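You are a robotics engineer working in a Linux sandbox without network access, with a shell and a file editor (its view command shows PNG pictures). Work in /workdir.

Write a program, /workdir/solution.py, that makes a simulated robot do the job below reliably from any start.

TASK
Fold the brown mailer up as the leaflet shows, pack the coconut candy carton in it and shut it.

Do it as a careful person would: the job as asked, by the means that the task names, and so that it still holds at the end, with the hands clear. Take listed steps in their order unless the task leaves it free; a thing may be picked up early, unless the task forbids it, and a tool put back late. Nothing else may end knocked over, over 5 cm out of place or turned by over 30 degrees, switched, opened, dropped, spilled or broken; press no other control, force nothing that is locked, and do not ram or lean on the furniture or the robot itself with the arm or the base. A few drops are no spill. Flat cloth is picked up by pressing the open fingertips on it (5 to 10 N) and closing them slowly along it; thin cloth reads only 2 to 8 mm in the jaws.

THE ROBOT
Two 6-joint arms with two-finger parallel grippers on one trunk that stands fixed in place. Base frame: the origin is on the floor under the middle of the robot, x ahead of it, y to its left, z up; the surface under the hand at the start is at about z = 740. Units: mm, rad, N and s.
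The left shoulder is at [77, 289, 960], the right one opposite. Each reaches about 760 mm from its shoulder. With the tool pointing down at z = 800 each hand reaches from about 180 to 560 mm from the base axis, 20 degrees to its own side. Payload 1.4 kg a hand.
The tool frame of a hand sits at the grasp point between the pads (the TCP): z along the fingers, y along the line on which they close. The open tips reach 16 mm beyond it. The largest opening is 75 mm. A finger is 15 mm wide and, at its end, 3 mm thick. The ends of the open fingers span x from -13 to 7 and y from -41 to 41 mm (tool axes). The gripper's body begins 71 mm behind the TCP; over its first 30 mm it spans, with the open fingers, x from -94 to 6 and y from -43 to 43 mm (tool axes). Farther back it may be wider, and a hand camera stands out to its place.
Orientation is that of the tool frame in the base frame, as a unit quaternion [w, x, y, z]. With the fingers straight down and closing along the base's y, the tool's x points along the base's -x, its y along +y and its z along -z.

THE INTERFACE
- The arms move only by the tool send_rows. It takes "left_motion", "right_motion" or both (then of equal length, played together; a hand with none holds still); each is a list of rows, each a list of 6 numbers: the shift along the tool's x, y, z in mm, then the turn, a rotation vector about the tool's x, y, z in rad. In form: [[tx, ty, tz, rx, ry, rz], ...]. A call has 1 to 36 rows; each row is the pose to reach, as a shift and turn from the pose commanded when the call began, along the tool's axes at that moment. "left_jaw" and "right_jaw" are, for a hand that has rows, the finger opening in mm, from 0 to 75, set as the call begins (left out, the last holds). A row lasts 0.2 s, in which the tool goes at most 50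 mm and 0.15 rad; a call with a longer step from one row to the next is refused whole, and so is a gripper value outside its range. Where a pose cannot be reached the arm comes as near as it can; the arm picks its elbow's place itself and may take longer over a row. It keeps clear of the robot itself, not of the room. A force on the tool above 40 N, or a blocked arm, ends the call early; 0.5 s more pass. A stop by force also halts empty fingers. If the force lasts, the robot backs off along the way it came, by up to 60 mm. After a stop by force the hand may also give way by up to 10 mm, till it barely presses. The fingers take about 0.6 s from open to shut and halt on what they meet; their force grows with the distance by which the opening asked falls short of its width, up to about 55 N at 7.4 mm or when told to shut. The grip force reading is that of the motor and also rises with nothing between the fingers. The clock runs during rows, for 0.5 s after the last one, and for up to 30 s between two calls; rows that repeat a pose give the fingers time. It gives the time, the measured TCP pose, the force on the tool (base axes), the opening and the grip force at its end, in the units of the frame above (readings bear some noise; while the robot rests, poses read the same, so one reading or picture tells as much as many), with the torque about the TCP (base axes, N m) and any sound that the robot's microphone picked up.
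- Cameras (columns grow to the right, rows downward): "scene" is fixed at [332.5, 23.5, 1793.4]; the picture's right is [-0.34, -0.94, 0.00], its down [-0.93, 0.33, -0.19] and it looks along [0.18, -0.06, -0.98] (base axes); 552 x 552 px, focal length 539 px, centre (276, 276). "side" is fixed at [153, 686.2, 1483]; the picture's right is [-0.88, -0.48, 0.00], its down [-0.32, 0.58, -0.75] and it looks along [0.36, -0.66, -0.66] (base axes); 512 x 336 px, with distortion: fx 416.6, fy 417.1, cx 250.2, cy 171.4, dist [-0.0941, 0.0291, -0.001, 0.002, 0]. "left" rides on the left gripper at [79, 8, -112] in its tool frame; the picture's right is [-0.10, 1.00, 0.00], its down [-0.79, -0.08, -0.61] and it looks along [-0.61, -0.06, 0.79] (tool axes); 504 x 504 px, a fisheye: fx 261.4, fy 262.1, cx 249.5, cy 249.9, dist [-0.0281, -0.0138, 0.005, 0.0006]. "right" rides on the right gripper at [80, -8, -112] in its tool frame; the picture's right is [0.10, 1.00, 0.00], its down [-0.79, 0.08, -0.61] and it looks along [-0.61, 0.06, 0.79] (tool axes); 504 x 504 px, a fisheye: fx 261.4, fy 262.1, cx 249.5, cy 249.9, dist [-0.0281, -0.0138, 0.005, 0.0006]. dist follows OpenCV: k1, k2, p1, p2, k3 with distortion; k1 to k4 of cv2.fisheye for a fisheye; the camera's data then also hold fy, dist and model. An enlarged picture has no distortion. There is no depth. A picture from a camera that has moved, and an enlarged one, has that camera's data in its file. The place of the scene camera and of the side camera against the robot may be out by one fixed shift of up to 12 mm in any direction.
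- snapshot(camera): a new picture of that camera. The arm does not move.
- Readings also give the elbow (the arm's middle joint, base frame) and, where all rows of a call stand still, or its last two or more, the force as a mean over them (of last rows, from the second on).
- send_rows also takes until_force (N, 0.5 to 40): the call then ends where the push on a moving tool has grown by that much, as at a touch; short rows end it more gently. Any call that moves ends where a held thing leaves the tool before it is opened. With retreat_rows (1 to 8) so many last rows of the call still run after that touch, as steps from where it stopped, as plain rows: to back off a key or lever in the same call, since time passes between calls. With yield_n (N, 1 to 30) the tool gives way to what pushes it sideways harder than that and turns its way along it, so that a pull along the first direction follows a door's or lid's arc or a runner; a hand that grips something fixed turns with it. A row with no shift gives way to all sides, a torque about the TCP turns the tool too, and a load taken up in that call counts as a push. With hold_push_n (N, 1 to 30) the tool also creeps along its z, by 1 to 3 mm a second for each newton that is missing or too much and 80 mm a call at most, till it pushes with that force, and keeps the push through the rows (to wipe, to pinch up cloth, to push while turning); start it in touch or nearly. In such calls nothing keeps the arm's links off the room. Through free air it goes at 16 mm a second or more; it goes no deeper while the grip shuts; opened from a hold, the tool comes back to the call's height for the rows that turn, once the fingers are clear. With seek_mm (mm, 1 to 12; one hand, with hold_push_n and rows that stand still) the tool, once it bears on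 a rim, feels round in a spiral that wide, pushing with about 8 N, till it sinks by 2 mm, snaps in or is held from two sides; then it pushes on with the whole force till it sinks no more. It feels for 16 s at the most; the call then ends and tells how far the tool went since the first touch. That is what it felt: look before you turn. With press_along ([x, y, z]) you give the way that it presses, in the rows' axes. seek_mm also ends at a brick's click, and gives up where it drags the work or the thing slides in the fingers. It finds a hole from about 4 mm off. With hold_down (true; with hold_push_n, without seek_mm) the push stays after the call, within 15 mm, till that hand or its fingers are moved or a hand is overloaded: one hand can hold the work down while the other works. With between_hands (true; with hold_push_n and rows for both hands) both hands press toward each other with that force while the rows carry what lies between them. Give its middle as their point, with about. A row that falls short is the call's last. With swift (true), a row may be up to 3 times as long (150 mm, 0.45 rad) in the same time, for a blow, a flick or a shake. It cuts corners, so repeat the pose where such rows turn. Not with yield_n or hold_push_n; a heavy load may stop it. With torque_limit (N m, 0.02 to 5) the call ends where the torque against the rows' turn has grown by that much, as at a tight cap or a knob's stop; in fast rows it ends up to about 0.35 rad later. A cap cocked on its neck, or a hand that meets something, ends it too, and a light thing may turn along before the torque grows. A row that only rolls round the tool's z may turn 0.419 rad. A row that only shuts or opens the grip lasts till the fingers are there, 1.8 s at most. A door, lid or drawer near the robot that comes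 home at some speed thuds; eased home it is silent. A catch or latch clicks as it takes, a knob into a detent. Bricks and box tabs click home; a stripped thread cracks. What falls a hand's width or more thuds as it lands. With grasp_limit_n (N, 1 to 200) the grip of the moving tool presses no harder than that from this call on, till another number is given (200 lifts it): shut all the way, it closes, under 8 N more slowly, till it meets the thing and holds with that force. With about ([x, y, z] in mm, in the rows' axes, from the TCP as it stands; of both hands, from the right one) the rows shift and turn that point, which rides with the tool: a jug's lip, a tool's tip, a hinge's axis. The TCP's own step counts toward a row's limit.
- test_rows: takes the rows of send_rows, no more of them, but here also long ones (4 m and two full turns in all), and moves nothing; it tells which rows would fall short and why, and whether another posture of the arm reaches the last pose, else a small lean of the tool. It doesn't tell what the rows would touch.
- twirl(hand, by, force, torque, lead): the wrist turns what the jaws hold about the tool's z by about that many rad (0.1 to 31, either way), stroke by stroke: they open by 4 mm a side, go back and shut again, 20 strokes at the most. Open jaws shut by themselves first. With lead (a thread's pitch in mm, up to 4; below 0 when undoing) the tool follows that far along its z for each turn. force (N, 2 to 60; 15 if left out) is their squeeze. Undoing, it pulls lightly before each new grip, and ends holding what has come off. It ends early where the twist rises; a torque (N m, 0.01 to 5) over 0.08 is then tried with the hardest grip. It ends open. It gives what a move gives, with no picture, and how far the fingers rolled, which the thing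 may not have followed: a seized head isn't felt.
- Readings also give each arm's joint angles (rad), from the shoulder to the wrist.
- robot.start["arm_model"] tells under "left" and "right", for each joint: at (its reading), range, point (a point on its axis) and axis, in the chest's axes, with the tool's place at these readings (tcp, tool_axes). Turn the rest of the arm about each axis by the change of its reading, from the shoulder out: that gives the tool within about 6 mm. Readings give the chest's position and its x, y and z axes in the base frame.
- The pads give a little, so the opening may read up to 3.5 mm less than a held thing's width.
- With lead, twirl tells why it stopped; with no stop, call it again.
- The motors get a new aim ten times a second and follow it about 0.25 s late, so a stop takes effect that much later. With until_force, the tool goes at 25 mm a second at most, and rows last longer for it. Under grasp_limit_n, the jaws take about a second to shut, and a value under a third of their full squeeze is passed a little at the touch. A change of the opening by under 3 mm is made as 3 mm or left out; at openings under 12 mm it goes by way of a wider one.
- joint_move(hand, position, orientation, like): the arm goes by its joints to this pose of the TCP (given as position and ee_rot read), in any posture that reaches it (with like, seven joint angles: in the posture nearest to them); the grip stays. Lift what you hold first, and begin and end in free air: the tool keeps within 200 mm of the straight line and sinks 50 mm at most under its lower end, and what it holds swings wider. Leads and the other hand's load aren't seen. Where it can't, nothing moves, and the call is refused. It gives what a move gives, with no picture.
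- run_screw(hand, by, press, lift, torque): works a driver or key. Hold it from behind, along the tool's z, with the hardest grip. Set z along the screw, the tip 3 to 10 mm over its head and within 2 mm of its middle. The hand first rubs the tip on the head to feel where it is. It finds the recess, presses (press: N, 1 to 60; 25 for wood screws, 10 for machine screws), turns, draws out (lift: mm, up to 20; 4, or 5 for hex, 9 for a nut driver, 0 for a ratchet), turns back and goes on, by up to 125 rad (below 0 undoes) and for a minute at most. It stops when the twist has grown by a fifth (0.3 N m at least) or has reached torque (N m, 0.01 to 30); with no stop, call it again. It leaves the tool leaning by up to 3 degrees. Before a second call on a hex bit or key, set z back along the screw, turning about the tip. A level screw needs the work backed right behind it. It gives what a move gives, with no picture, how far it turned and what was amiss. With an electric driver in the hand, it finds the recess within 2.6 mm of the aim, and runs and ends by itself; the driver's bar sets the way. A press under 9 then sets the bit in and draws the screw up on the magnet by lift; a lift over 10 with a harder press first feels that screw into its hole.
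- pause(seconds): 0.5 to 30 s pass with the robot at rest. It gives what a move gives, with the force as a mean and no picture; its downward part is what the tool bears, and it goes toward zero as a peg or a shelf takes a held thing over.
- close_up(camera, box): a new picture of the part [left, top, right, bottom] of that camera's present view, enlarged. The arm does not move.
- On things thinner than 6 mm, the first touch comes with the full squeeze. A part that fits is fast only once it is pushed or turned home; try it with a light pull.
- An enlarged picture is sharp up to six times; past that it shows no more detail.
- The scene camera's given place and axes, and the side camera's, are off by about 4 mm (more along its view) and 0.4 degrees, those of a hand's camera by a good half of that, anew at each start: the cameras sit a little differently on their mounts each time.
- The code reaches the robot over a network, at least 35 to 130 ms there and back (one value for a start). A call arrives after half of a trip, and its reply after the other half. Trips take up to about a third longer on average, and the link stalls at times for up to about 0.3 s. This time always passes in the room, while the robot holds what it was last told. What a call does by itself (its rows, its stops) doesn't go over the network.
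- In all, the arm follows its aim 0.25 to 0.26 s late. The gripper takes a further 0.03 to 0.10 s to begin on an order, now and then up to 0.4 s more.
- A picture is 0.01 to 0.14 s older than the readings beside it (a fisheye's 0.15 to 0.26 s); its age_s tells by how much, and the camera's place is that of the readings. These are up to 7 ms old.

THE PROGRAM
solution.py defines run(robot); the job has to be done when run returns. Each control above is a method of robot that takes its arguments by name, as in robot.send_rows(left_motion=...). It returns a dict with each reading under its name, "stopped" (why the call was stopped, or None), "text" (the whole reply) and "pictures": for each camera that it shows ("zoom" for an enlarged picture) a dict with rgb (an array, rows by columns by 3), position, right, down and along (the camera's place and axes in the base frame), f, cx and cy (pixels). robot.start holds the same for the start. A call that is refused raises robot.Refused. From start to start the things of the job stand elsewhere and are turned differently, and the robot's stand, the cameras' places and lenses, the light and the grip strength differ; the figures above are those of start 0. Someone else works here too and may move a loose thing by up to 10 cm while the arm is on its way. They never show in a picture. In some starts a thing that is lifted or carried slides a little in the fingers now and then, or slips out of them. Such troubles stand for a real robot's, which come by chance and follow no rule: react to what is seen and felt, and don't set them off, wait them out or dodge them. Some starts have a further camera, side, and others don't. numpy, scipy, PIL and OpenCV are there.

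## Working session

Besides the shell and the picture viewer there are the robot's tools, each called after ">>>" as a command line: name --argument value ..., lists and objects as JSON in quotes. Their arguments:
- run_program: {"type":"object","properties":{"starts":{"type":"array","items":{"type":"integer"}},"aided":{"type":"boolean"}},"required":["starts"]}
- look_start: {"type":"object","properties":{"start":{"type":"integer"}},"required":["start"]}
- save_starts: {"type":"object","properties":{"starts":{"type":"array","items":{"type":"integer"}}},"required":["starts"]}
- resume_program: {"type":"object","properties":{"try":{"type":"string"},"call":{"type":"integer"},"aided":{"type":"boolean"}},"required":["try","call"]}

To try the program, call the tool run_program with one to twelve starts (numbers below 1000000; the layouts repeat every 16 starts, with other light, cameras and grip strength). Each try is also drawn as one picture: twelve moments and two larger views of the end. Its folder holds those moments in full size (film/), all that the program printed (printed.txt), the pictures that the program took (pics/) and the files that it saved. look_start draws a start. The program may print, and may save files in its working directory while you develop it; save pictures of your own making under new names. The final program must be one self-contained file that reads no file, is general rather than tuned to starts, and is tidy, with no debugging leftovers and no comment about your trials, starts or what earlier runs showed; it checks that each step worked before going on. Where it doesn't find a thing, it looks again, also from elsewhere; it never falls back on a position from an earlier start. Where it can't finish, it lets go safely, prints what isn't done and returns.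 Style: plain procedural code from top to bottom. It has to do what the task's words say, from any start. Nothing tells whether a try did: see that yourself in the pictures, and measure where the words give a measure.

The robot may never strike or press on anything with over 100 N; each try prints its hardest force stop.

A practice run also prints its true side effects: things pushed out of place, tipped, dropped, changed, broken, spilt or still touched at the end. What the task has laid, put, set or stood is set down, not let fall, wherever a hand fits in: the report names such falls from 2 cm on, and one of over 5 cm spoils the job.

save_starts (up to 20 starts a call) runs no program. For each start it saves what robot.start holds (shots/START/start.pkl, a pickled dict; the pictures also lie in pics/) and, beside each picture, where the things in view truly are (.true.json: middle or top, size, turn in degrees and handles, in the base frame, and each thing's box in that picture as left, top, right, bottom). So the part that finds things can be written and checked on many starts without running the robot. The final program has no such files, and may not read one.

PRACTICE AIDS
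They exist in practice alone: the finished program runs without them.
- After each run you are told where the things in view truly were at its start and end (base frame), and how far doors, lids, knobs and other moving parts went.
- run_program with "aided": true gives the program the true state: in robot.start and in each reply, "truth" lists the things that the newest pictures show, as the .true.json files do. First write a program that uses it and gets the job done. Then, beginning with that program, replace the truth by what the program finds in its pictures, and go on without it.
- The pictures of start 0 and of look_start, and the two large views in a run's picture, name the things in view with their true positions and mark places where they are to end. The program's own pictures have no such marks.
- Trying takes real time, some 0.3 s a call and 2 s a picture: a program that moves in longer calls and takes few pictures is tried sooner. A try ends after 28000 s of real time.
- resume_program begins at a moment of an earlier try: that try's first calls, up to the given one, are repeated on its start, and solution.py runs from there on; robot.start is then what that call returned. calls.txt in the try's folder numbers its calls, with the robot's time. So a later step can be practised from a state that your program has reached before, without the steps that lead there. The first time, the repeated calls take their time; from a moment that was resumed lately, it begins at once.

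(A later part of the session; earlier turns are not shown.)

>>> run_program --starts '[10,14,12,1,6,13,15,4]' --aided true

```text
start 10: the program ran to its end; ended at 972 s after 730 calls; force stops 0; side effects: candy box front is still touched; picture: runs/051_start10/film.png
truly, at the start (base frame, mm): brown mailer middle [442.0, 178.0, 741.0], turned -78.0 degrees; coconut candy carton middle [654.0, -92.0, 756.0], turned 102.0 degrees; brown mailer inside top [446.0, 179.0, 743.0], turned -78.0 degrees; brown mailer front wall middle [356.0, 160.0, 741.0], turned to 0.0 degrees (shut 90.0, open 0.0); brown mailer left front ear middle [334.0, 274.0, 741.0], turned to -0.0 degrees (shut 90.0, open 0.0); brown mailer left outer wall middle [418.0, 298.0, 741.0], turned to -0.0 degrees (shut 90.0, open 0.0); brown mailer left wall top middle [411.0, 329.0, 741.0], turned to 0.0 degrees (shut 90.0, open 0.0); brown mailer left inner wall middle [405.0, 361.0, 741.0], turned to 0.0 degrees (shut 90.0, open 0.0); brown mailer right front ear middle [381.0, 47.0, 741.0], turned to -0.0 degrees (shut 90.0, open 0.0); brown mailer left back ear middle [504.0, 309.0, 741.0], turned to 0.0 degrees (shut 90.0, open 0.0); brown mailer back wall middle [529.0, 196.0, 741.0], turned to -0.0 degrees (shut 90.0, open 0.0); brown mailer right outer wall middle [467.0, 58.0, 741.0], turned to -0.0 degrees (shut 90.0, open 0.0); cross pin middle [561.0, -304.0, 754.0], turned -90.0 degrees; brown mailer right wall top middle [474.0, 26.0, 741.0], turned to 0.0 degrees (shut 90.0, open 0.0); cross pin middle [561.0, -268.0, 754.0], turned -90.0 degrees; brown mailer right back ear middle [551.0, 82.0, 741.0], turned to 0.0 degrees (shut 90.0, open 0.0)
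truly, at the end (base frame, mm): brown mailer middle [443.0, -4.0, 741.0], turned -90.0 degrees; coconut candy carton middle [438.0, -15.0, 759.0], turned 91.0 degrees; brown mailer inside top [447.0, -4.0, 743.0], turned -90.0 degrees; brown mailer right front ear middle [411.0, -94.0, 769.0], turned to 89.5 degrees (shut 90.0, open 0.0); brown mailer front wall middle [385.0, -4.0, 770.0], turned to 90.8 degrees (shut 90.0, open 0.0); brown mailer right inner wall middle [443.0, -90.0, 771.0], turned to 85.7 degrees (shut 90.0, open 0.0); brown mailer right wall top middle [443.0, -94.0, 799.0], turned to 93.6 degrees (shut 90.0, open 0.0); brown mailer right outer wall middle [443.0, -97.0, 771.0], turned to 89.5 degrees (shut 90.0, open 0.0); brown mailer right back ear middle [476.0, -94.0, 769.0], turned to 89.5 degrees (shut 90.0, open 0.0); brown mailer right lid wing middle [475.0, -83.0, 856.0], turned to 98.4 degrees (shut 90.0, open 0.0); brown mailer back wall middle [502.0, -4.0, 771.0], turned to 91.0 degrees (shut 90.0, open 0.0); brown mailer lid middle [496.0, -4.0, 857.0], turned to 4.0 degrees (shut 90.0, open 0.0); brown mailer left front ear middle [411.0, 86.0, 769.0], turned to 89.5 degrees (shut 90.0, open 0.0); brown mailer left inner wall middle [444.0, 83.0, 771.0], turned to 85.7 degrees (shut 90.0, open 0.0); brown mailer left wall top middle [444.0, 86.0, 799.0], turned to 93.6 degrees (shut 90.0, open 0.0); brown mailer left outer wall middle [444.0, 90.0, 771.0], turned to 89.5 degrees (shut 90.0, open 0.0)
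truly, parts that move: brown mailer front wall turns from 90 (shut) to 0 (open) degrees: 0 at the start, 0 to 146.7 on the way, 90.8 at the end; brown mailer left front ear turns from 90 (shut) to 0 (open) degrees: -0 at the start, -27.9 to 160.9 on the way, 89.5 at the end; brown mailer left outer wall turns from 90 (shut) to 0 (open) degrees: -0 at the start, -0 to 90.5 on the way, 89.5 at the end; brown mailer left wall top turns from 90 (shut) to 0 (open) degrees: 0 at the start, 0 to 98.5 on the way, 93.6 at the end; brown mailer left inner wall turns from 90 (shut) to 0 (open) degrees: 0 at the start, 0 to 99 on the way, 85.7 at the end; brown mailer right front ear turns from 90 (shut) to 0 (open) degrees: -0 at the start, -27.9 to 156.1 on the way, 89.5 at the end; brown mailer left back ear turns from 90 (shut) to 0 (open) degrees: 0 at the start, -22.3 to 151 on the way, 89.5 at the end; brown mailer back wall turns from 90 (shut) to 0 (open) degrees: -0 at the start, -0.3 to 144.4 on the way, 91 at the end
not done: the left wing would not stay folded

start 14: the program ran to its end; ended at 92 s after 58 calls; force stops 0; side effects: candy pack is still touched; picture: runs/051_start14/film.png
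truly, at the start (base frame, mm): brown mailer middle [420.0, 320.0, 741.0], turned -98.0 degrees; coconut candy carton middle [710.0, 30.0, 756.0], turned -115.0 degrees; brown mailer inside top [424.0, 320.0, 743.0], turned -98.0 degrees; brown mailer front wall middle [334.0, 332.0, 741.0], turned to 0.0 degrees (shut 90.0, open 0.0); brown mailer left front ear middle [350.0, 447.0, 741.0], turned to -0.0 degrees (shut 90.0, open 0.0); brown mailer left outer wall middle [437.0, 442.0, 741.0], turned to -0.0 degrees (shut 90.0, open 0.0); brown mailer left wall top middle [441.0, 474.0, 741.0], turned to 0.0 degrees (shut 90.0, open 0.0); brown mailer right front ear middle [319.0, 217.0, 741.0], turned to -0.0 degrees (shut 90.0, open 0.0); brown mailer back wall middle [508.0, 308.0, 741.0], turned to -0.0 degrees (shut 90.0, open 0.0); brown mailer right outer wall middle [404.0, 199.0, 741.0], turned to -0.0 degrees (shut 90.0, open 0.0); brown mailer left back ear middle [522.0, 424.0, 741.0], turned to 0.0 degrees (shut 90.0, open 0.0); brown mailer left inner wall middle [445.0, 505.0, 741.0], turned to 0.0 degrees (shut 90.0, open 0.0); brown mailer right wall top middle [400.0, 167.0, 741.0], turned to 0.0 degrees (shut 90.0, open 0.0); brown mailer right back ear middle [491.0, 194.0, 741.0], turned to 0.0 degrees (shut 90.0, open 0.0); brown mailer right inner wall middle [396.0, 135.0, 741.0], turned to 0.0 degrees (shut 90.0, open 0.0); brown mailer lid middle [593.0, 297.0, 741.0], turned to -0.0 degrees (shut 90.0, open 0.0)
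truly, at the end (base frame, mm): brown mailer middle [420.0, 320.0, 741.0], turned -98.0 degrees; coconut candy carton middle [710.0, 30.0, 756.0], turned -115.0 degrees; brown mailer inside top [424.0, 320.0, 743.0], turned -98.0 degrees; wooden plunger middle [720.0, -205.0, 775.0], turned 0.0 degrees; cross pin middle [611.0, -196.0, 754.0], turned -90.0 degrees; brown mailer right lid wing middle [581.0, 194.0, 741.0], turned to 0.0 degrees (shut 90.0, open 0.0); hand wheel middle [820.0, -205.0, 755.0], turned 0.0 degrees; brown mailer left front ear middle [350.0, 447.0, 741.0], turned to -0.0 degrees (shut 90.0, open 0.0); brown mailer front wall middle [334.0, 332.0, 741.0], turned to 0.0 degrees (shut 90.0, open 0.0); cross pin middle [611.0, -232.0, 754.0], turned -90.0 degrees; pin rest middle [610.0, -250.0, 749.0], turned -90.0 degrees; brown mailer right back ear middle [491.0, 194.0, 741.0], turned to 0.0 degrees (shut 90.0, open 0.0); cross pin middle [611.0, -268.0, 754.0], turned -90.0 degrees; brown mailer left outer wall middle [437.0, 442.0, 741.0], turned to -0.0 degrees (shut 90.0, open 0.0); mailer leaflet middle [913.0, 189.0, 873.0], turned -89.0 degrees; brown mailer tuck flap middle [675.0, 286.0, 741.0], turned to -0.0 degrees (shut 90.0, open 0.0)
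truly, parts that move: brown mailer front wall turns from 90 (shut) to 0 (open) degrees: 0 at the start, 0 to 0 on the way, 0 at the end; brown mailer left front ear turns from 90 (shut) to 0 (open) degrees: -0 at the start, -0 to -0 on the way, -0 at the end; brown mailer left outer wall turns from 90 (shut) to 0 (open) degrees: -0 at the start, -0 to -0 on the way, -0 at the end; brown mailer left wall top turns from 90 (shut) to 0 (open) degrees: 0 at the start, 0 to 0 on the way, 0 at the end; brown mailer right front ear turns from 90 (shut) to 0 (open) degrees: -0 at the start, -0 to -0 on the way, -0 at the end; brown mailer back wall turns from 90 (shut) to 0 (open) degrees: -0 at the start, -0 to -0 on the way, -0 at the end; brown mailer right outer wall turns from 90 (shut) to 0 (open) degrees: -0 at the start, -0 to -0 on the way, -0 at the end; brown mailer left back ear turns from 90 (shut) to 0 (open) degrees: 0 at the start, 0 to 0 on the way, 0 at the end
not done: a move ended early: stopped in row 4 (right hand): the arm was blocked (hand on something outside); the commanded pose is now the measured one

start 12: the program ran to its end; ended at 112 s after 75 calls; force stops 0; side effects: none; picture: runs/051_start12/film.png
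truly, at the start (base frame, mm): brown mailer middle [287.0, 41.0, 741.0], turned -82.0 degrees; coconut candy carton middle [444.0, -179.0, 756.0], turned 9.0 degrees; brown mailer inside top [291.0, 42.0, 743.0], turned -82.0 degrees; brown mailer right inner wall middle [312.0, -143.0, 741.0], turned to 0.0 degrees (shut 90.0, open 0.0); brown mailer left outer wall middle [270.0, 163.0, 741.0], turned to -0.0 degrees (shut 90.0, open 0.0); brown mailer left back ear middle [357.0, 168.0, 741.0], turned to 0.0 degrees (shut 90.0, open 0.0); brown mailer right wall top middle [308.0, -112.0, 741.0], turned to 0.0 degrees (shut 90.0, open 0.0); brown mailer left wall top middle [266.0, 195.0, 741.0], turned to 0.0 degrees (shut 90.0, open 0.0); brown mailer back wall middle [374.0, 53.0, 741.0], turned to -0.0 degrees (shut 90.0, open 0.0); brown mailer right outer wall middle [303.0, -80.0, 741.0], turned to -0.0 degrees (shut 90.0, open 0.0); brown mailer right back ear middle [388.0, -62.0, 741.0], turned to 0.0 degrees (shut 90.0, open 0.0); brown mailer left inner wall middle [261.0, 226.0, 741.0], turned to 0.0 degrees (shut 90.0, open 0.0); brown mailer left front ear middle [185.0, 145.0, 741.0], turned to -0.0 degrees (shut 90.0, open 0.0); brown mailer front wall middle [200.0, 30.0, 741.0], turned to -0.0 degrees (shut 90.0, open 0.0); brown mailer left lid wing middle [447.0, 168.0, 741.0], turned to 0.0 degrees (shut 90.0, open 0.0); brown mailer lid middle [460.0, 65.0, 741.0], turned to -0.0 degrees (shut 90.0, open 0.0)
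truly, at the end (base frame, mm): brown mailer middle [287.0, 41.0, 741.0], turned -82.0 degrees; coconut candy carton middle [357.0, -429.0, 756.0], turned 0.0 degrees; brown mailer inside top [291.0, 42.0, 743.0], turned -82.0 degrees; brown mailer left lid wing middle [447.0, 168.0, 741.0], turned to 0.0 degrees (shut 90.0, open 0.0); brown mailer right inner wall middle [312.0, -143.0, 741.0], turned to 0.0 degrees (shut 90.0, open 0.0); brown mailer right wall top middle [308.0, -112.0, 741.0], turned to 0.0 degrees (shut 90.0, open 0.0); brown mailer right outer wall middle [303.0, -80.0, 741.0], turned to -0.0 degrees (shut 90.0, open 0.0); brown mailer right front ear middle [217.0, -85.0, 741.0], turned to -0.0 degrees (shut 90.0, open 0.0); brown mailer left back ear middle [357.0, 168.0, 741.0], turned to 0.0 degrees (shut 90.0, open 0.0); brown mailer lid middle [460.0, 65.0, 741.0], turned to -0.0 degrees (shut 90.0, open 0.0); brown mailer tuck flap middle [542.0, 76.0, 741.0], turned to -0.0 degrees (shut 90.0, open 0.0); brown mailer right back ear middle [388.0, -62.0, 741.0], turned to 0.0 degrees (shut 90.0, open 0.0); brown mailer back wall middle [374.0, 53.0, 741.0], turned to -0.0 degrees (shut 90.0, open 0.0); brown mailer left outer wall middle [270.0, 163.0, 741.0], turned to -0.0 degrees (shut 90.0, open 0.0); brown mailer left wall top middle [266.0, 195.0, 741.0], turned to 0.0 degrees (shut 90.0, open 0.0); brown mailer left inner wall middle [261.0, 226.0, 741.0], turned to 0.0 degrees (shut 90.0, open 0.0)
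truly, parts that move: brown mailer right inner wall turns from 90 (shut) to 0 (open) degrees: 0 at the start, 0 to 0 on the way, 0 at the end; brown mailer left outer wall turns from 90 (shut) to 0 (open) degrees: -0 at the start, -0 to -0 on the way, -0 at the end; brown mailer left back ear turns from 90 (shut) to 0 (open) degrees: 0 at the start, 0 to 0 on the way, 0 at the end; brown mailer right wall top turns from 90 (shut) to 0 (open) degrees: 0 at the start, 0 to 0 on the way, 0 at the end; brown mailer left wall top turns from 90 (shut) to 0 (open) degrees: 0 at the start, 0 to 0 on the way, 0 at the end; brown mailer back wall turns from 90 (shut) to 0 (open) degrees: -0 at the start, -0 to -0 on the way, -0 at the end; brown mailer right outer wall turns from 90 (shut) to 0 (open) degrees: -0 at the start, -0 to -0 on the way, -0 at the end; brown mailer right back ear turns from 90 (shut) to 0 (open) degrees: 0 at the start, 0 to 0 on the way, 0 at the end
not done: a move ended early: , approached as far as the arm can: row 9 (row 9: the arm would meet the robot's body; short by 26.0 mm and 0.0 rad)
left joints allow a turn about th

start 1: the program ran to its end; ended at 979 s after 750 calls; force stops 0; side effects: none; picture: runs/051_start1/film.png
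truly, at the start (base frame, mm): brown mailer middle [432.0, 208.0, 741.0], turned -57.0 degrees; coconut candy carton middle [576.0, -78.0, 756.0], turned 2.0 degrees; brown mailer inside top [435.0, 210.0, 743.0], turned -57.0 degrees; brown mailer left front ear middle [296.0, 258.0, 741.0], turned to -0.0 degrees (shut 90.0, open 0.0); brown mailer left outer wall middle [366.0, 311.0, 741.0], turned to -0.0 degrees (shut 90.0, open 0.0); brown mailer left wall top middle [348.0, 338.0, 741.0], turned to 0.0 degrees (shut 90.0, open 0.0); brown mailer left inner wall middle [331.0, 365.0, 741.0], turned to 0.0 degrees (shut 90.0, open 0.0); brown mailer front wall middle [358.0, 160.0, 741.0], turned to 0.0 degrees (shut 90.0, open 0.0); brown mailer left back ear middle [442.0, 352.0, 741.0], turned to 0.0 degrees (shut 90.0, open 0.0); brown mailer back wall middle [506.0, 256.0, 741.0], turned to -0.0 degrees (shut 90.0, open 0.0); brown mailer left lid wing middle [524.0, 390.0, 741.0], turned to 0.0 degrees (shut 90.0, open 0.0); brown mailer right front ear middle [422.0, 63.0, 741.0], turned to -0.0 degrees (shut 90.0, open 0.0); brown mailer right outer wall middle [498.0, 105.0, 741.0], turned to -0.0 degrees (shut 90.0, open 0.0); brown mailer lid middle [579.0, 302.0, 741.0], turned to -0.0 degrees (shut 90.0, open 0.0); brown mailer right back ear middle [568.0, 157.0, 741.0], turned to 0.0 degrees (shut 90.0, open 0.0); brown mailer right wall top middle [516.0, 78.0, 741.0], turned to 0.0 degrees (shut 90.0, open 0.0)
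truly, at the end (base frame, mm): brown mailer middle [436.0, -30.0, 741.0], turned -87.0 degrees; coconut candy carton middle [436.0, -33.0, 759.0], turned 93.0 degrees; brown mailer inside top [440.0, -30.0, 743.0], turned -87.0 degrees; brown mailer left front ear middle [398.0, 58.0, 769.0], turned to 89.5 degrees (shut 90.0, open 0.0); brown mailer left outer wall middle [431.0, 63.0, 771.0], turned to 89.5 degrees (shut 90.0, open 0.0); brown mailer left wall top middle [431.0, 60.0, 799.0], turned to 93.5 degrees (shut 90.0, open 0.0); brown mailer left inner wall middle [431.0, 56.0, 771.0], turned to 85.8 degrees (shut 90.0, open 0.0); brown mailer left back ear middle [464.0, 61.0, 769.0], turned to 89.5 degrees (shut 90.0, open 0.0); brown mailer left lid wing middle [477.0, 50.0, 860.0], turned to 99.4 degrees (shut 90.0, open 0.0); brown mailer front wall middle [377.0, -33.0, 770.0], turned to 90.4 degrees (shut 90.0, open 0.0); brown mailer back wall middle [495.0, -27.0, 771.0], turned to 89.5 degrees (shut 90.0, open 0.0); brown mailer lid middle [501.0, -27.0, 857.0], turned to -5.7 degrees (shut 90.0, open 0.0); brown mailer right wall top middle [440.0, -120.0, 799.0], turned to 94.6 degrees (shut 90.0, open 0.0); brown mailer right lid wing middle [484.0, -106.0, 860.0], turned to 99.3 degrees (shut 90.0, open 0.0); brown mailer tuck flap middle [482.0, -28.0, 919.0], turned to 84.8 degrees (shut 90.0, open 0.0); brown mailer right front ear middle [408.0, -122.0, 769.0], turned to 89.5 degrees (shut 90.0, open 0.0)
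truly, parts that move: brown mailer left front ear turns from 90 (shut) to 0 (open) degrees: -0 at the start, -26.6 to 155.8 on the way, 89.5 at the end; brown mailer left outer wall turns from 90 (shut) to 0 (open) degrees: -0 at the start, -0.5 to 90.5 on the way, 89.5 at the end; brown mailer left wall top turns from 90 (shut) to 0 (open) degrees: 0 at the start, 0 to 99.4 on the way, 93.5 at the end; brown mailer left inner wall turns from 90 (shut) to 0 (open) degrees: 0 at the start, 0 to 95.9 on the way, 85.8 at the end; brown mailer front wall turns from 90 (shut) to 0 (open) degrees: 0 at the start, 0 to 146 on the way, 90.4 at the end; brown mailer left back ear turns from 90 (shut) to 0 (open) degrees: 0 at the start, -20.5 to 154.7 on the way, 89.5 at the end; brown mailer back wall turns from 90 (shut) to 0 (open) degrees: -0 at the start, -0.3 to 143.7 on the way, 89.5 at the end; brown mailer left lid wing turns from 90 (shut) to 0 (open) degrees: 0 at the start, -0.7 to 172 on the way, 99.4 at the end
not done: a move ended early: stopped in row 7 (left hand): the arm was blocked; the commanded pose is now the measured one

start 6: the program ran to its end; ended at 926 s after 728 calls; force stops 0; side effects: candy box front is still touched; picture: runs/051_start6/film.png
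truly, at the start (base frame, mm): brown mailer middle [319.0, 108.0, 741.0], turned -55.0 degrees; coconut candy carton middle [356.0, -225.0, 756.0], turned -119.0 degrees; brown mailer inside top [323.0, 110.0, 743.0], turned -55.0 degrees; brown mailer left back ear middle [325.0, 253.0, 741.0], turned to 0.0 degrees (shut 90.0, open 0.0); brown mailer right front ear middle [314.0, -37.0, 741.0], turned to -0.0 degrees (shut 90.0, open 0.0); brown mailer right inner wall middle [425.0, -46.0, 741.0], turned to 0.0 degrees (shut 90.0, open 0.0); brown mailer left outer wall middle [250.0, 209.0, 741.0], turned to -0.0 degrees (shut 90.0, open 0.0); brown mailer back wall middle [392.0, 158.0, 741.0], turned to -0.0 degrees (shut 90.0, open 0.0); brown mailer right wall top middle [407.0, -19.0, 741.0], turned to 0.0 degrees (shut 90.0, open 0.0); brown mailer left wall top middle [231.0, 235.0, 741.0], turned to 0.0 degrees (shut 90.0, open 0.0); brown mailer left lid wing middle [405.0, 293.0, 741.0], turned to 0.0 degrees (shut 90.0, open 0.0); brown mailer right outer wall middle [389.0, 7.0, 741.0], turned to -0.0 degrees (shut 90.0, open 0.0); brown mailer left inner wall middle [213.0, 262.0, 741.0], turned to 0.0 degrees (shut 90.0, open 0.0); brown mailer lid middle [463.0, 207.0, 741.0], turned to -0.0 degrees (shut 90.0, open 0.0); brown mailer left front ear middle [182.0, 154.0, 741.0], turned to -0.0 degrees (shut 90.0, open 0.0); brown mailer front wall middle [247.0, 58.0, 741.0], turned to 0.0 degrees (shut 90.0, open 0.0)
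truly, at the end (base frame, mm): brown mailer middle [428.0, 6.0, 741.0], turned -88.0 degrees; coconut candy carton middle [430.0, 10.0, 759.0], turned -88.0 degrees; brown mailer inside top [432.0, 6.0, 743.0], turned -88.0 degrees; brown mailer right front ear middle [398.0, -85.0, 769.0], turned to 89.5 degrees (shut 90.0, open 0.0); brown mailer front wall middle [369.0, 4.0, 770.0], turned to 91.3 degrees (shut 90.0, open 0.0); brown mailer right inner wall middle [430.0, -80.0, 771.0], turned to 85.7 degrees (shut 90.0, open 0.0); brown mailer right wall top middle [431.0, -84.0, 799.0], turned to 93.6 degrees (shut 90.0, open 0.0); brown mailer right outer wall middle [431.0, -88.0, 771.0], turned to 89.5 degrees (shut 90.0, open 0.0); brown mailer right back ear middle [463.0, -83.0, 769.0], turned to 89.5 degrees (shut 90.0, open 0.0); brown mailer right lid wing middle [462.0, -73.0, 856.0], turned to 95.0 degrees (shut 90.0, open 0.0); brown mailer back wall middle [486.0, 8.0, 771.0], turned to 90.9 degrees (shut 90.0, open 0.0); brown mailer lid middle [480.0, 8.0, 857.0], turned to 4.2 degrees (shut 90.0, open 0.0); brown mailer left front ear middle [392.0, 95.0, 769.0], turned to 89.5 degrees (shut 90.0, open 0.0); brown mailer left inner wall middle [425.0, 92.0, 771.0], turned to 85.6 degrees (shut 90.0, open 0.0); brown mailer left wall top middle [425.0, 96.0, 799.0], turned to 93.7 degrees (shut 90.0, open 0.0); brown mailer left outer wall middle [424.0, 99.0, 771.0], turned to 89.6 degrees (shut 90.0, open 0.0)
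truly, parts that move: brown mailer left back ear turns from 90 (shut) to 0 (open) degrees: 0 at the start, -21.5 to 152 on the way, 89.5 at the end; brown mailer right front ear turns from 90 (shut) to 0 (open) degrees: -0 at the start, -27.7 to 159.1 on the way, 89.5 at the end; brown mailer right inner wall turns from 90 (shut) to 0 (open) degrees: 0 at the start, 0 to 100.5 on the way, 85.7 at the end; brown mailer left outer wall turns from 90 (shut) to 0 (open) degrees: -0 at the start, -0 to 90.5 on the way, 89.6 at the end; brown mailer back wall turns from 90 (shut) to 0 (open) degrees: -0 at the start, -0.4 to 144 on the way, 90.9 at the end; brown mailer right wall top turns from 90 (shut) to 0 (open) degrees: 0 at the start, 0 to 98.9 on the way, 93.6 at the end; brown mailer left wall top turns from 90 (shut) to 0 (open) degrees: 0 at the start, 0 to 99.7 on the way, 93.7 at the end; brown mailer left lid wing turns from 90 (shut) to 0 (open) degrees: 0 at the start, -1.4 to 51.4 on the way, 27.6 at the end
not done: the left wing would not stay folded

start 13: the program ran to its end; ended at 125 s after 86 calls; force stops 0; side effects: none; picture: runs/051_start13/film.png
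truly, at the start (base frame, mm): brown mailer middle [409.0, -20.0, 741.0], turned -125.0 degrees; coconut candy carton middle [400.0, -361.0, 756.0], turned -125.0 degrees; brown mailer inside top [412.0, -23.0, 743.0], turned -125.0 degrees; brown mailer right inner wall middle [301.0, -173.0, 741.0], turned to 0.0 degrees (shut 90.0, open 0.0); brown mailer right wall top middle [319.0, -147.0, 741.0], turned to 0.0 degrees (shut 90.0, open 0.0); brown mailer right back ear middle [412.0, -165.0, 741.0], turned to 0.0 degrees (shut 90.0, open 0.0); brown mailer right outer wall middle [338.0, -120.0, 741.0], turned to -0.0 degrees (shut 90.0, open 0.0); brown mailer right lid wing middle [492.0, -206.0, 741.0], turned to 0.0 degrees (shut 90.0, open 0.0); brown mailer right front ear middle [271.0, -65.0, 741.0], turned to -0.0 degrees (shut 90.0, open 0.0); cross pin middle [561.0, -396.0, 754.0], turned -90.0 degrees; brown mailer back wall middle [481.0, -71.0, 741.0], turned to -0.0 degrees (shut 90.0, open 0.0); cross pin middle [561.0, -432.0, 754.0], turned -90.0 degrees; brown mailer lid middle [551.0, -121.0, 741.0], turned to -0.0 degrees (shut 90.0, open 0.0); cross pin middle [561.0, -468.0, 754.0], turned -90.0 degrees; pin rest middle [560.0, -450.0, 749.0], turned -90.0 degrees; brown mailer left front ear middle [405.0, 125.0, 741.0], turned to -0.0 degrees (shut 90.0, open 0.0)
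truly, at the end (base frame, mm): brown mailer middle [377.0, 74.0, 742.0], turned -126.0 degrees; coconut candy carton middle [364.0, -431.0, 756.0], turned 180.0 degrees; brown mailer inside top [380.0, 71.0, 743.0], turned -126.0 degrees; brown mailer right inner wall middle [267.0, -77.0, 742.0], turned to 0.0 degrees (shut 90.0, open 0.0); brown mailer right wall top middle [286.0, -51.0, 742.0], turned to 0.0 degrees (shut 90.0, open 0.0); brown mailer right outer wall middle [305.0, -25.0, 742.0], turned to 0.0 degrees (shut 90.0, open 0.0); brown mailer left front ear middle [376.0, 218.0, 742.0], turned to 0.0 degrees (shut 90.0, open 0.0); brown mailer left inner wall middle [487.0, 224.0, 742.0], turned to 0.0 degrees (shut 90.0, open 0.0); brown mailer left wall top middle [469.0, 199.0, 742.0], turned to 0.0 degrees (shut 90.0, open 0.0); brown mailer right back ear middle [379.0, -71.0, 742.0], turned to 0.0 degrees (shut 90.0, open 0.0); brown mailer left outer wall middle [450.0, 173.0, 742.0], turned to 0.0 degrees (shut 90.0, open 0.0); brown mailer right front ear middle [239.0, 31.0, 742.0], turned to 0.0 degrees (shut 90.0, open 0.0); brown mailer right lid wing middle [458.0, -114.0, 742.0], turned to 0.0 degrees (shut 90.0, open 0.0); brown mailer left back ear middle [516.0, 116.0, 742.0], turned to 0.0 degrees (shut 90.0, open 0.0); brown mailer front wall middle [306.0, 125.0, 742.0], turned to 0.0 degrees (shut 90.0, open 0.0); brown mailer back wall middle [448.0, 22.0, 741.0], turned to -0.0 degrees (shut 90.0, open 0.0)
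truly, parts that move: brown mailer right inner wall turns from 90 (shut) to 0 (open) degrees: 0 at the start, 0 to 0 on the way, 0 at the end; brown mailer right wall top turns from 90 (shut) to 0 (open) degrees: 0 at the start, 0 to 0 on the way, 0 at the end; brown mailer right back ear turns from 90 (shut) to 0 (open) degrees: 0 at the start, 0 to 0 on the way, 0 at the end; brown mailer right outer wall turns from 90 (shut) to 0 (open) degrees: -0 at the start, -0 to -0 on the way, 0 at the end; brown mailer right lid wing turns from 90 (shut) to 0 (open) degrees: 0 at the start, 0 to 0 on the way, 0 at the end; brown mailer right front ear turns from 90 (shut) to 0 (open) degrees: -0 at the start, -0 to -0 on the way, 0 at the end; brown mailer back wall turns from 90 (shut) to 0 (open) degrees: -0 at the start, -0 to -0 on the way, -0 at the end; brown mailer lid turns from 90 (shut) to 0 (open) degrees: -0 at the start, -0 to -0 on the way, 0 at the end
not done: a move ended early: , approached as far as the arm can: row 7 (row 7: the arm would meet the robot's body; short by 25.0 mm and 0.017 rad)
left joints allow a turn about

start 15: the program ran to its end; ended at 322 s after 231 calls; force stops 0; side effects: candy box is still touched; picture: runs/051_start15/film.png
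truly, at the start (base frame, mm): brown mailer middle [438.0, 109.0, 741.0], turned -49.0 degrees; coconut candy carton middle [363.0, -82.0, 756.0], turned -100.0 degrees; brown mailer inside top [441.0, 111.0, 743.0], turned -49.0 degrees; brown mailer left outer wall middle [358.0, 202.0, 741.0], turned to -0.0 degrees (shut 90.0, open 0.0); brown mailer left wall top middle [337.0, 226.0, 741.0], turned to 0.0 degrees (shut 90.0, open 0.0); brown mailer left inner wall middle [316.0, 250.0, 741.0], turned to 0.0 degrees (shut 90.0, open 0.0); brown mailer left front ear middle [297.0, 140.0, 741.0], turned to -0.0 degrees (shut 90.0, open 0.0); brown mailer left back ear middle [428.0, 253.0, 741.0], turned to 0.0 degrees (shut 90.0, open 0.0); brown mailer front wall middle [371.0, 52.0, 741.0], turned to 0.0 degrees (shut 90.0, open 0.0); brown mailer back wall middle [505.0, 166.0, 741.0], turned to -0.0 degrees (shut 90.0, open 0.0); brown mailer left lid wing middle [504.0, 302.0, 741.0], turned to 0.0 degrees (shut 90.0, open 0.0); brown mailer right front ear middle [448.0, -36.0, 741.0], turned to -0.0 degrees (shut 90.0, open 0.0); brown mailer lid middle [570.0, 223.0, 741.0], turned to -0.0 degrees (shut 90.0, open 0.0); brown mailer right outer wall middle [518.0, 16.0, 741.0], turned to -0.0 degrees (shut 90.0, open 0.0); brown mailer right back ear middle [579.0, 77.0, 741.0], turned to 0.0 degrees (shut 90.0, open 0.0); brown mailer right wall top middle [539.0, -9.0, 741.0], turned to 0.0 degrees (shut 90.0, open 0.0)
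truly, at the end (base frame, mm): brown mailer middle [414.0, 4.0, 742.0], turned -1.0 degrees; coconut candy carton middle [372.0, -427.0, 756.0], turned -179.0 degrees; brown mailer inside top [414.0, 8.0, 743.0], turned -1.0 degrees; brown mailer front wall middle [413.0, -84.0, 742.0], turned to 0.1 degrees (shut 90.0, open 0.0); brown mailer back wall middle [416.0, 92.0, 741.0], turned to -0.0 degrees (shut 90.0, open 0.0); brown mailer left outer wall middle [292.0, 6.0, 742.0], turned to 0.0 degrees (shut 90.0, open 0.0); brown mailer left back ear middle [300.0, 93.0, 742.0], turned to 0.0 degrees (shut 90.0, open 0.0); brown mailer left wall top middle [260.0, 6.0, 742.0], turned to -0.0 degrees (shut 90.0, open 0.0); brown mailer left front ear middle [297.0, -81.0, 742.0], turned to 0.0 degrees (shut 90.0, open 0.0); brown mailer right front ear middle [529.0, -84.0, 742.0], turned to 0.0 degrees (shut 90.0, open 0.0); brown mailer right outer wall middle [537.0, 2.0, 742.0], turned to 0.0 degrees (shut 90.0, open 0.0); brown mailer left inner wall middle [228.0, 7.0, 742.0], turned to 0.0 degrees (shut 90.0, open 0.0); brown mailer right back ear middle [532.0, 89.0, 742.0], turned to 0.0 degrees (shut 90.0, open 0.0); brown mailer lid middle [417.0, 179.0, 741.0], turned to 0.0 degrees (shut 90.0, open 0.0); brown mailer right wall top middle [569.0, 2.0, 742.0], turned to 0.0 degrees (shut 90.0, open 0.0); brown mailer left lid wing middle [314.0, 181.0, 742.0], turned to 0.0 degrees (shut 90.0, open 0.0)
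truly, parts that move: brown mailer left outer wall turns from 90 (shut) to 0 (open) degrees: -0 at the start, -0 to -0 on the way, 0 at the end; brown mailer left wall top turns from 90 (shut) to 0 (open) degrees: 0 at the start, 0 to 0 on the way, -0 at the end; brown mailer left inner wall turns from 90 (shut) to 0 (open) degrees: 0 at the start, 0 to 0 on the way, 0 at the end; brown mailer left front ear turns from 90 (shut) to 0 (open) degrees: -0 at the start, -0 to -0 on the way, 0 at the end; brown mailer left back ear turns from 90 (shut) to 0 (open) degrees: 0 at the start, 0 to 0 on the way, 0 at the end; brown mailer front wall turns from 90 (shut) to 0 (open) degrees: 0 at the start, 0 to 13.6 on the way, 0.1 at the end; brown mailer back wall turns from 90 (shut) to 0 (open) degrees: -0 at the start, -0 to -0 on the way, -0 at the end; brown mailer left lid wing turns from 90 (shut) to 0 (open) degrees: 0 at the start, 0 to 0 on the way, 0 at the end
not done: a move ended early: stopped in row 8 (right hand): the arm was blocked; the commanded pose is now the measured one

start 4: the program ran to its end; ended at 173 s after 120 calls; force stops 0; side effects: candy box left front ear is still touched; candy box flap is still touched; picture: runs/051_start4/film.png
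truly, at the start (base frame, mm): brown mailer middle [486.0, 28.0, 741.0], turned 13.0 degrees; coconut candy carton middle [567.0, -205.0, 756.0], turned -117.0 degrees; brown mailer inside top [485.0, 32.0, 743.0], turned 13.0 degrees; cross pin middle [561.0, -404.0, 754.0], turned -90.0 degrees; cross pin middle [561.0, -368.0, 754.0], turned -90.0 degrees; brown mailer tuck flap middle [426.0, 278.0, 741.0], turned to -0.0 degrees (shut 90.0, open 0.0); cross pin middle [561.0, -332.0, 754.0], turned -90.0 degrees; pin rest middle [560.0, -350.0, 749.0], turned -90.0 degrees; cross pin middle [561.0, -296.0, 754.0], turned -90.0 degrees; brown mailer left lid wing middle [344.0, 175.0, 741.0], turned to 0.0 degrees (shut 90.0, open 0.0); cross beam middle [665.0, -480.0, 756.0], turned 0.0 degrees; brown mailer lid middle [445.0, 198.0, 741.0], turned to -0.0 degrees (shut 90.0, open 0.0); press spindle middle [665.0, -395.0, 788.0], turned 0.0 degrees; brown mailer right lid wing middle [545.0, 223.0, 741.0], turned to 0.0 degrees (shut 90.0, open 0.0); pine upright middle [720.0, -395.0, 831.0], turned -90.0 degrees
truly, at the end (base frame, mm): brown mailer middle [453.0, 10.0, 742.0], turned 6.0 degrees; coconut candy carton middle [351.0, -432.0, 756.0], turned 0.0 degrees; brown mailer inside top [452.0, 14.0, 743.0], turned 6.0 degrees; brown mailer left front ear middle [347.0, -89.0, 741.0], turned to -0.0 degrees (shut 90.0, open 0.0); brown mailer tuck flap middle [424.0, 266.0, 741.0], turned to 0.0 degrees (shut 90.0, open 0.0); brown mailer lid middle [433.0, 184.0, 741.0], turned to -0.0 degrees (shut 90.0, open 0.0); brown mailer left outer wall middle [331.0, -3.0, 742.0], turned to 0.0 degrees (shut 90.0, open 0.0); brown mailer left wall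 top middle [299.0, -7.0, 742.0], turned to 0.0 degrees (shut 90.0, open 0.0); brown mailer left inner wall middle [267.0, -11.0, 742.0], turned to 0.0 degrees (shut 90.0, open 0.0); brown mailer right lid wing middle [536.0, 197.0, 742.0], turned to 0.0 degrees (shut 90.0, open 0.0); brown mailer front wall middle [463.0, -77.0, 742.0], turned to 0.0 degrees (shut 90.0, open 0.0); brown mailer left lid wing middle [330.0, 173.0, 742.0], turned to 0.0 degrees (shut 90.0, open 0.0); brown mailer back wall middle [443.0, 98.0, 742.0], turned to 0.0 degrees (shut 90.0, open 0.0); brown mailer left back ear middle [328.0, 84.0, 742.0], turned to 0.0 degrees (shut 90.0, open 0.0); brown mailer right back ear middle [558.0, 110.0, 742.0], turned to 0.0 degrees (shut 90.0, open 0.0); brown mailer right front ear middle [578.0, -63.0, 742.0], turned to 0.0 degrees (shut 90.0, open 0.0)
truly, parts that move: brown mailer tuck flap turns from 90 (shut) to 0 (open) degrees: -0 at the start, -0 to -0 on the way, 0 at the end; brown mailer left lid wing turns from 90 (shut) to 0 (open) degrees: 0 at the start, 0 to 0 on the way, 0 at the end; brown mailer lid turns from 90 (shut) to 0 (open) degrees: -0 at the start, -0 to -0 on the way, -0 at the end; brown mailer right lid wing turns from 90 (shut) to 0 (open) degrees: 0 at the start, 0 to 0 on the way, 0 at the end; brown mailer left back ear turns from 90 (shut) to 0 (open) degrees: 0 at the start, 0 to 0 on the way, 0 at the end; brown mailer back wall turns from 90 (shut) to 0 (open) degrees: -0 at the start, -0 to -0 on the way, 0 at the end; brown mailer left front ear turns from 90 (shut) to 0 (open) degrees: -0 at the start, -0 to -0 on the way, -0 at the end; brown mailer left outer wall turns from 90 (shut) to 0 (open)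 degrees: -0 at the start, -0 to -0 on the way, 0 at the end
not done: a move ended early: , approached as far as the arm can: row 11 (row 11: the arm would meet the robot's body; short by 6.0 mm and 0.017 rad)
left joints allow a turn about
```

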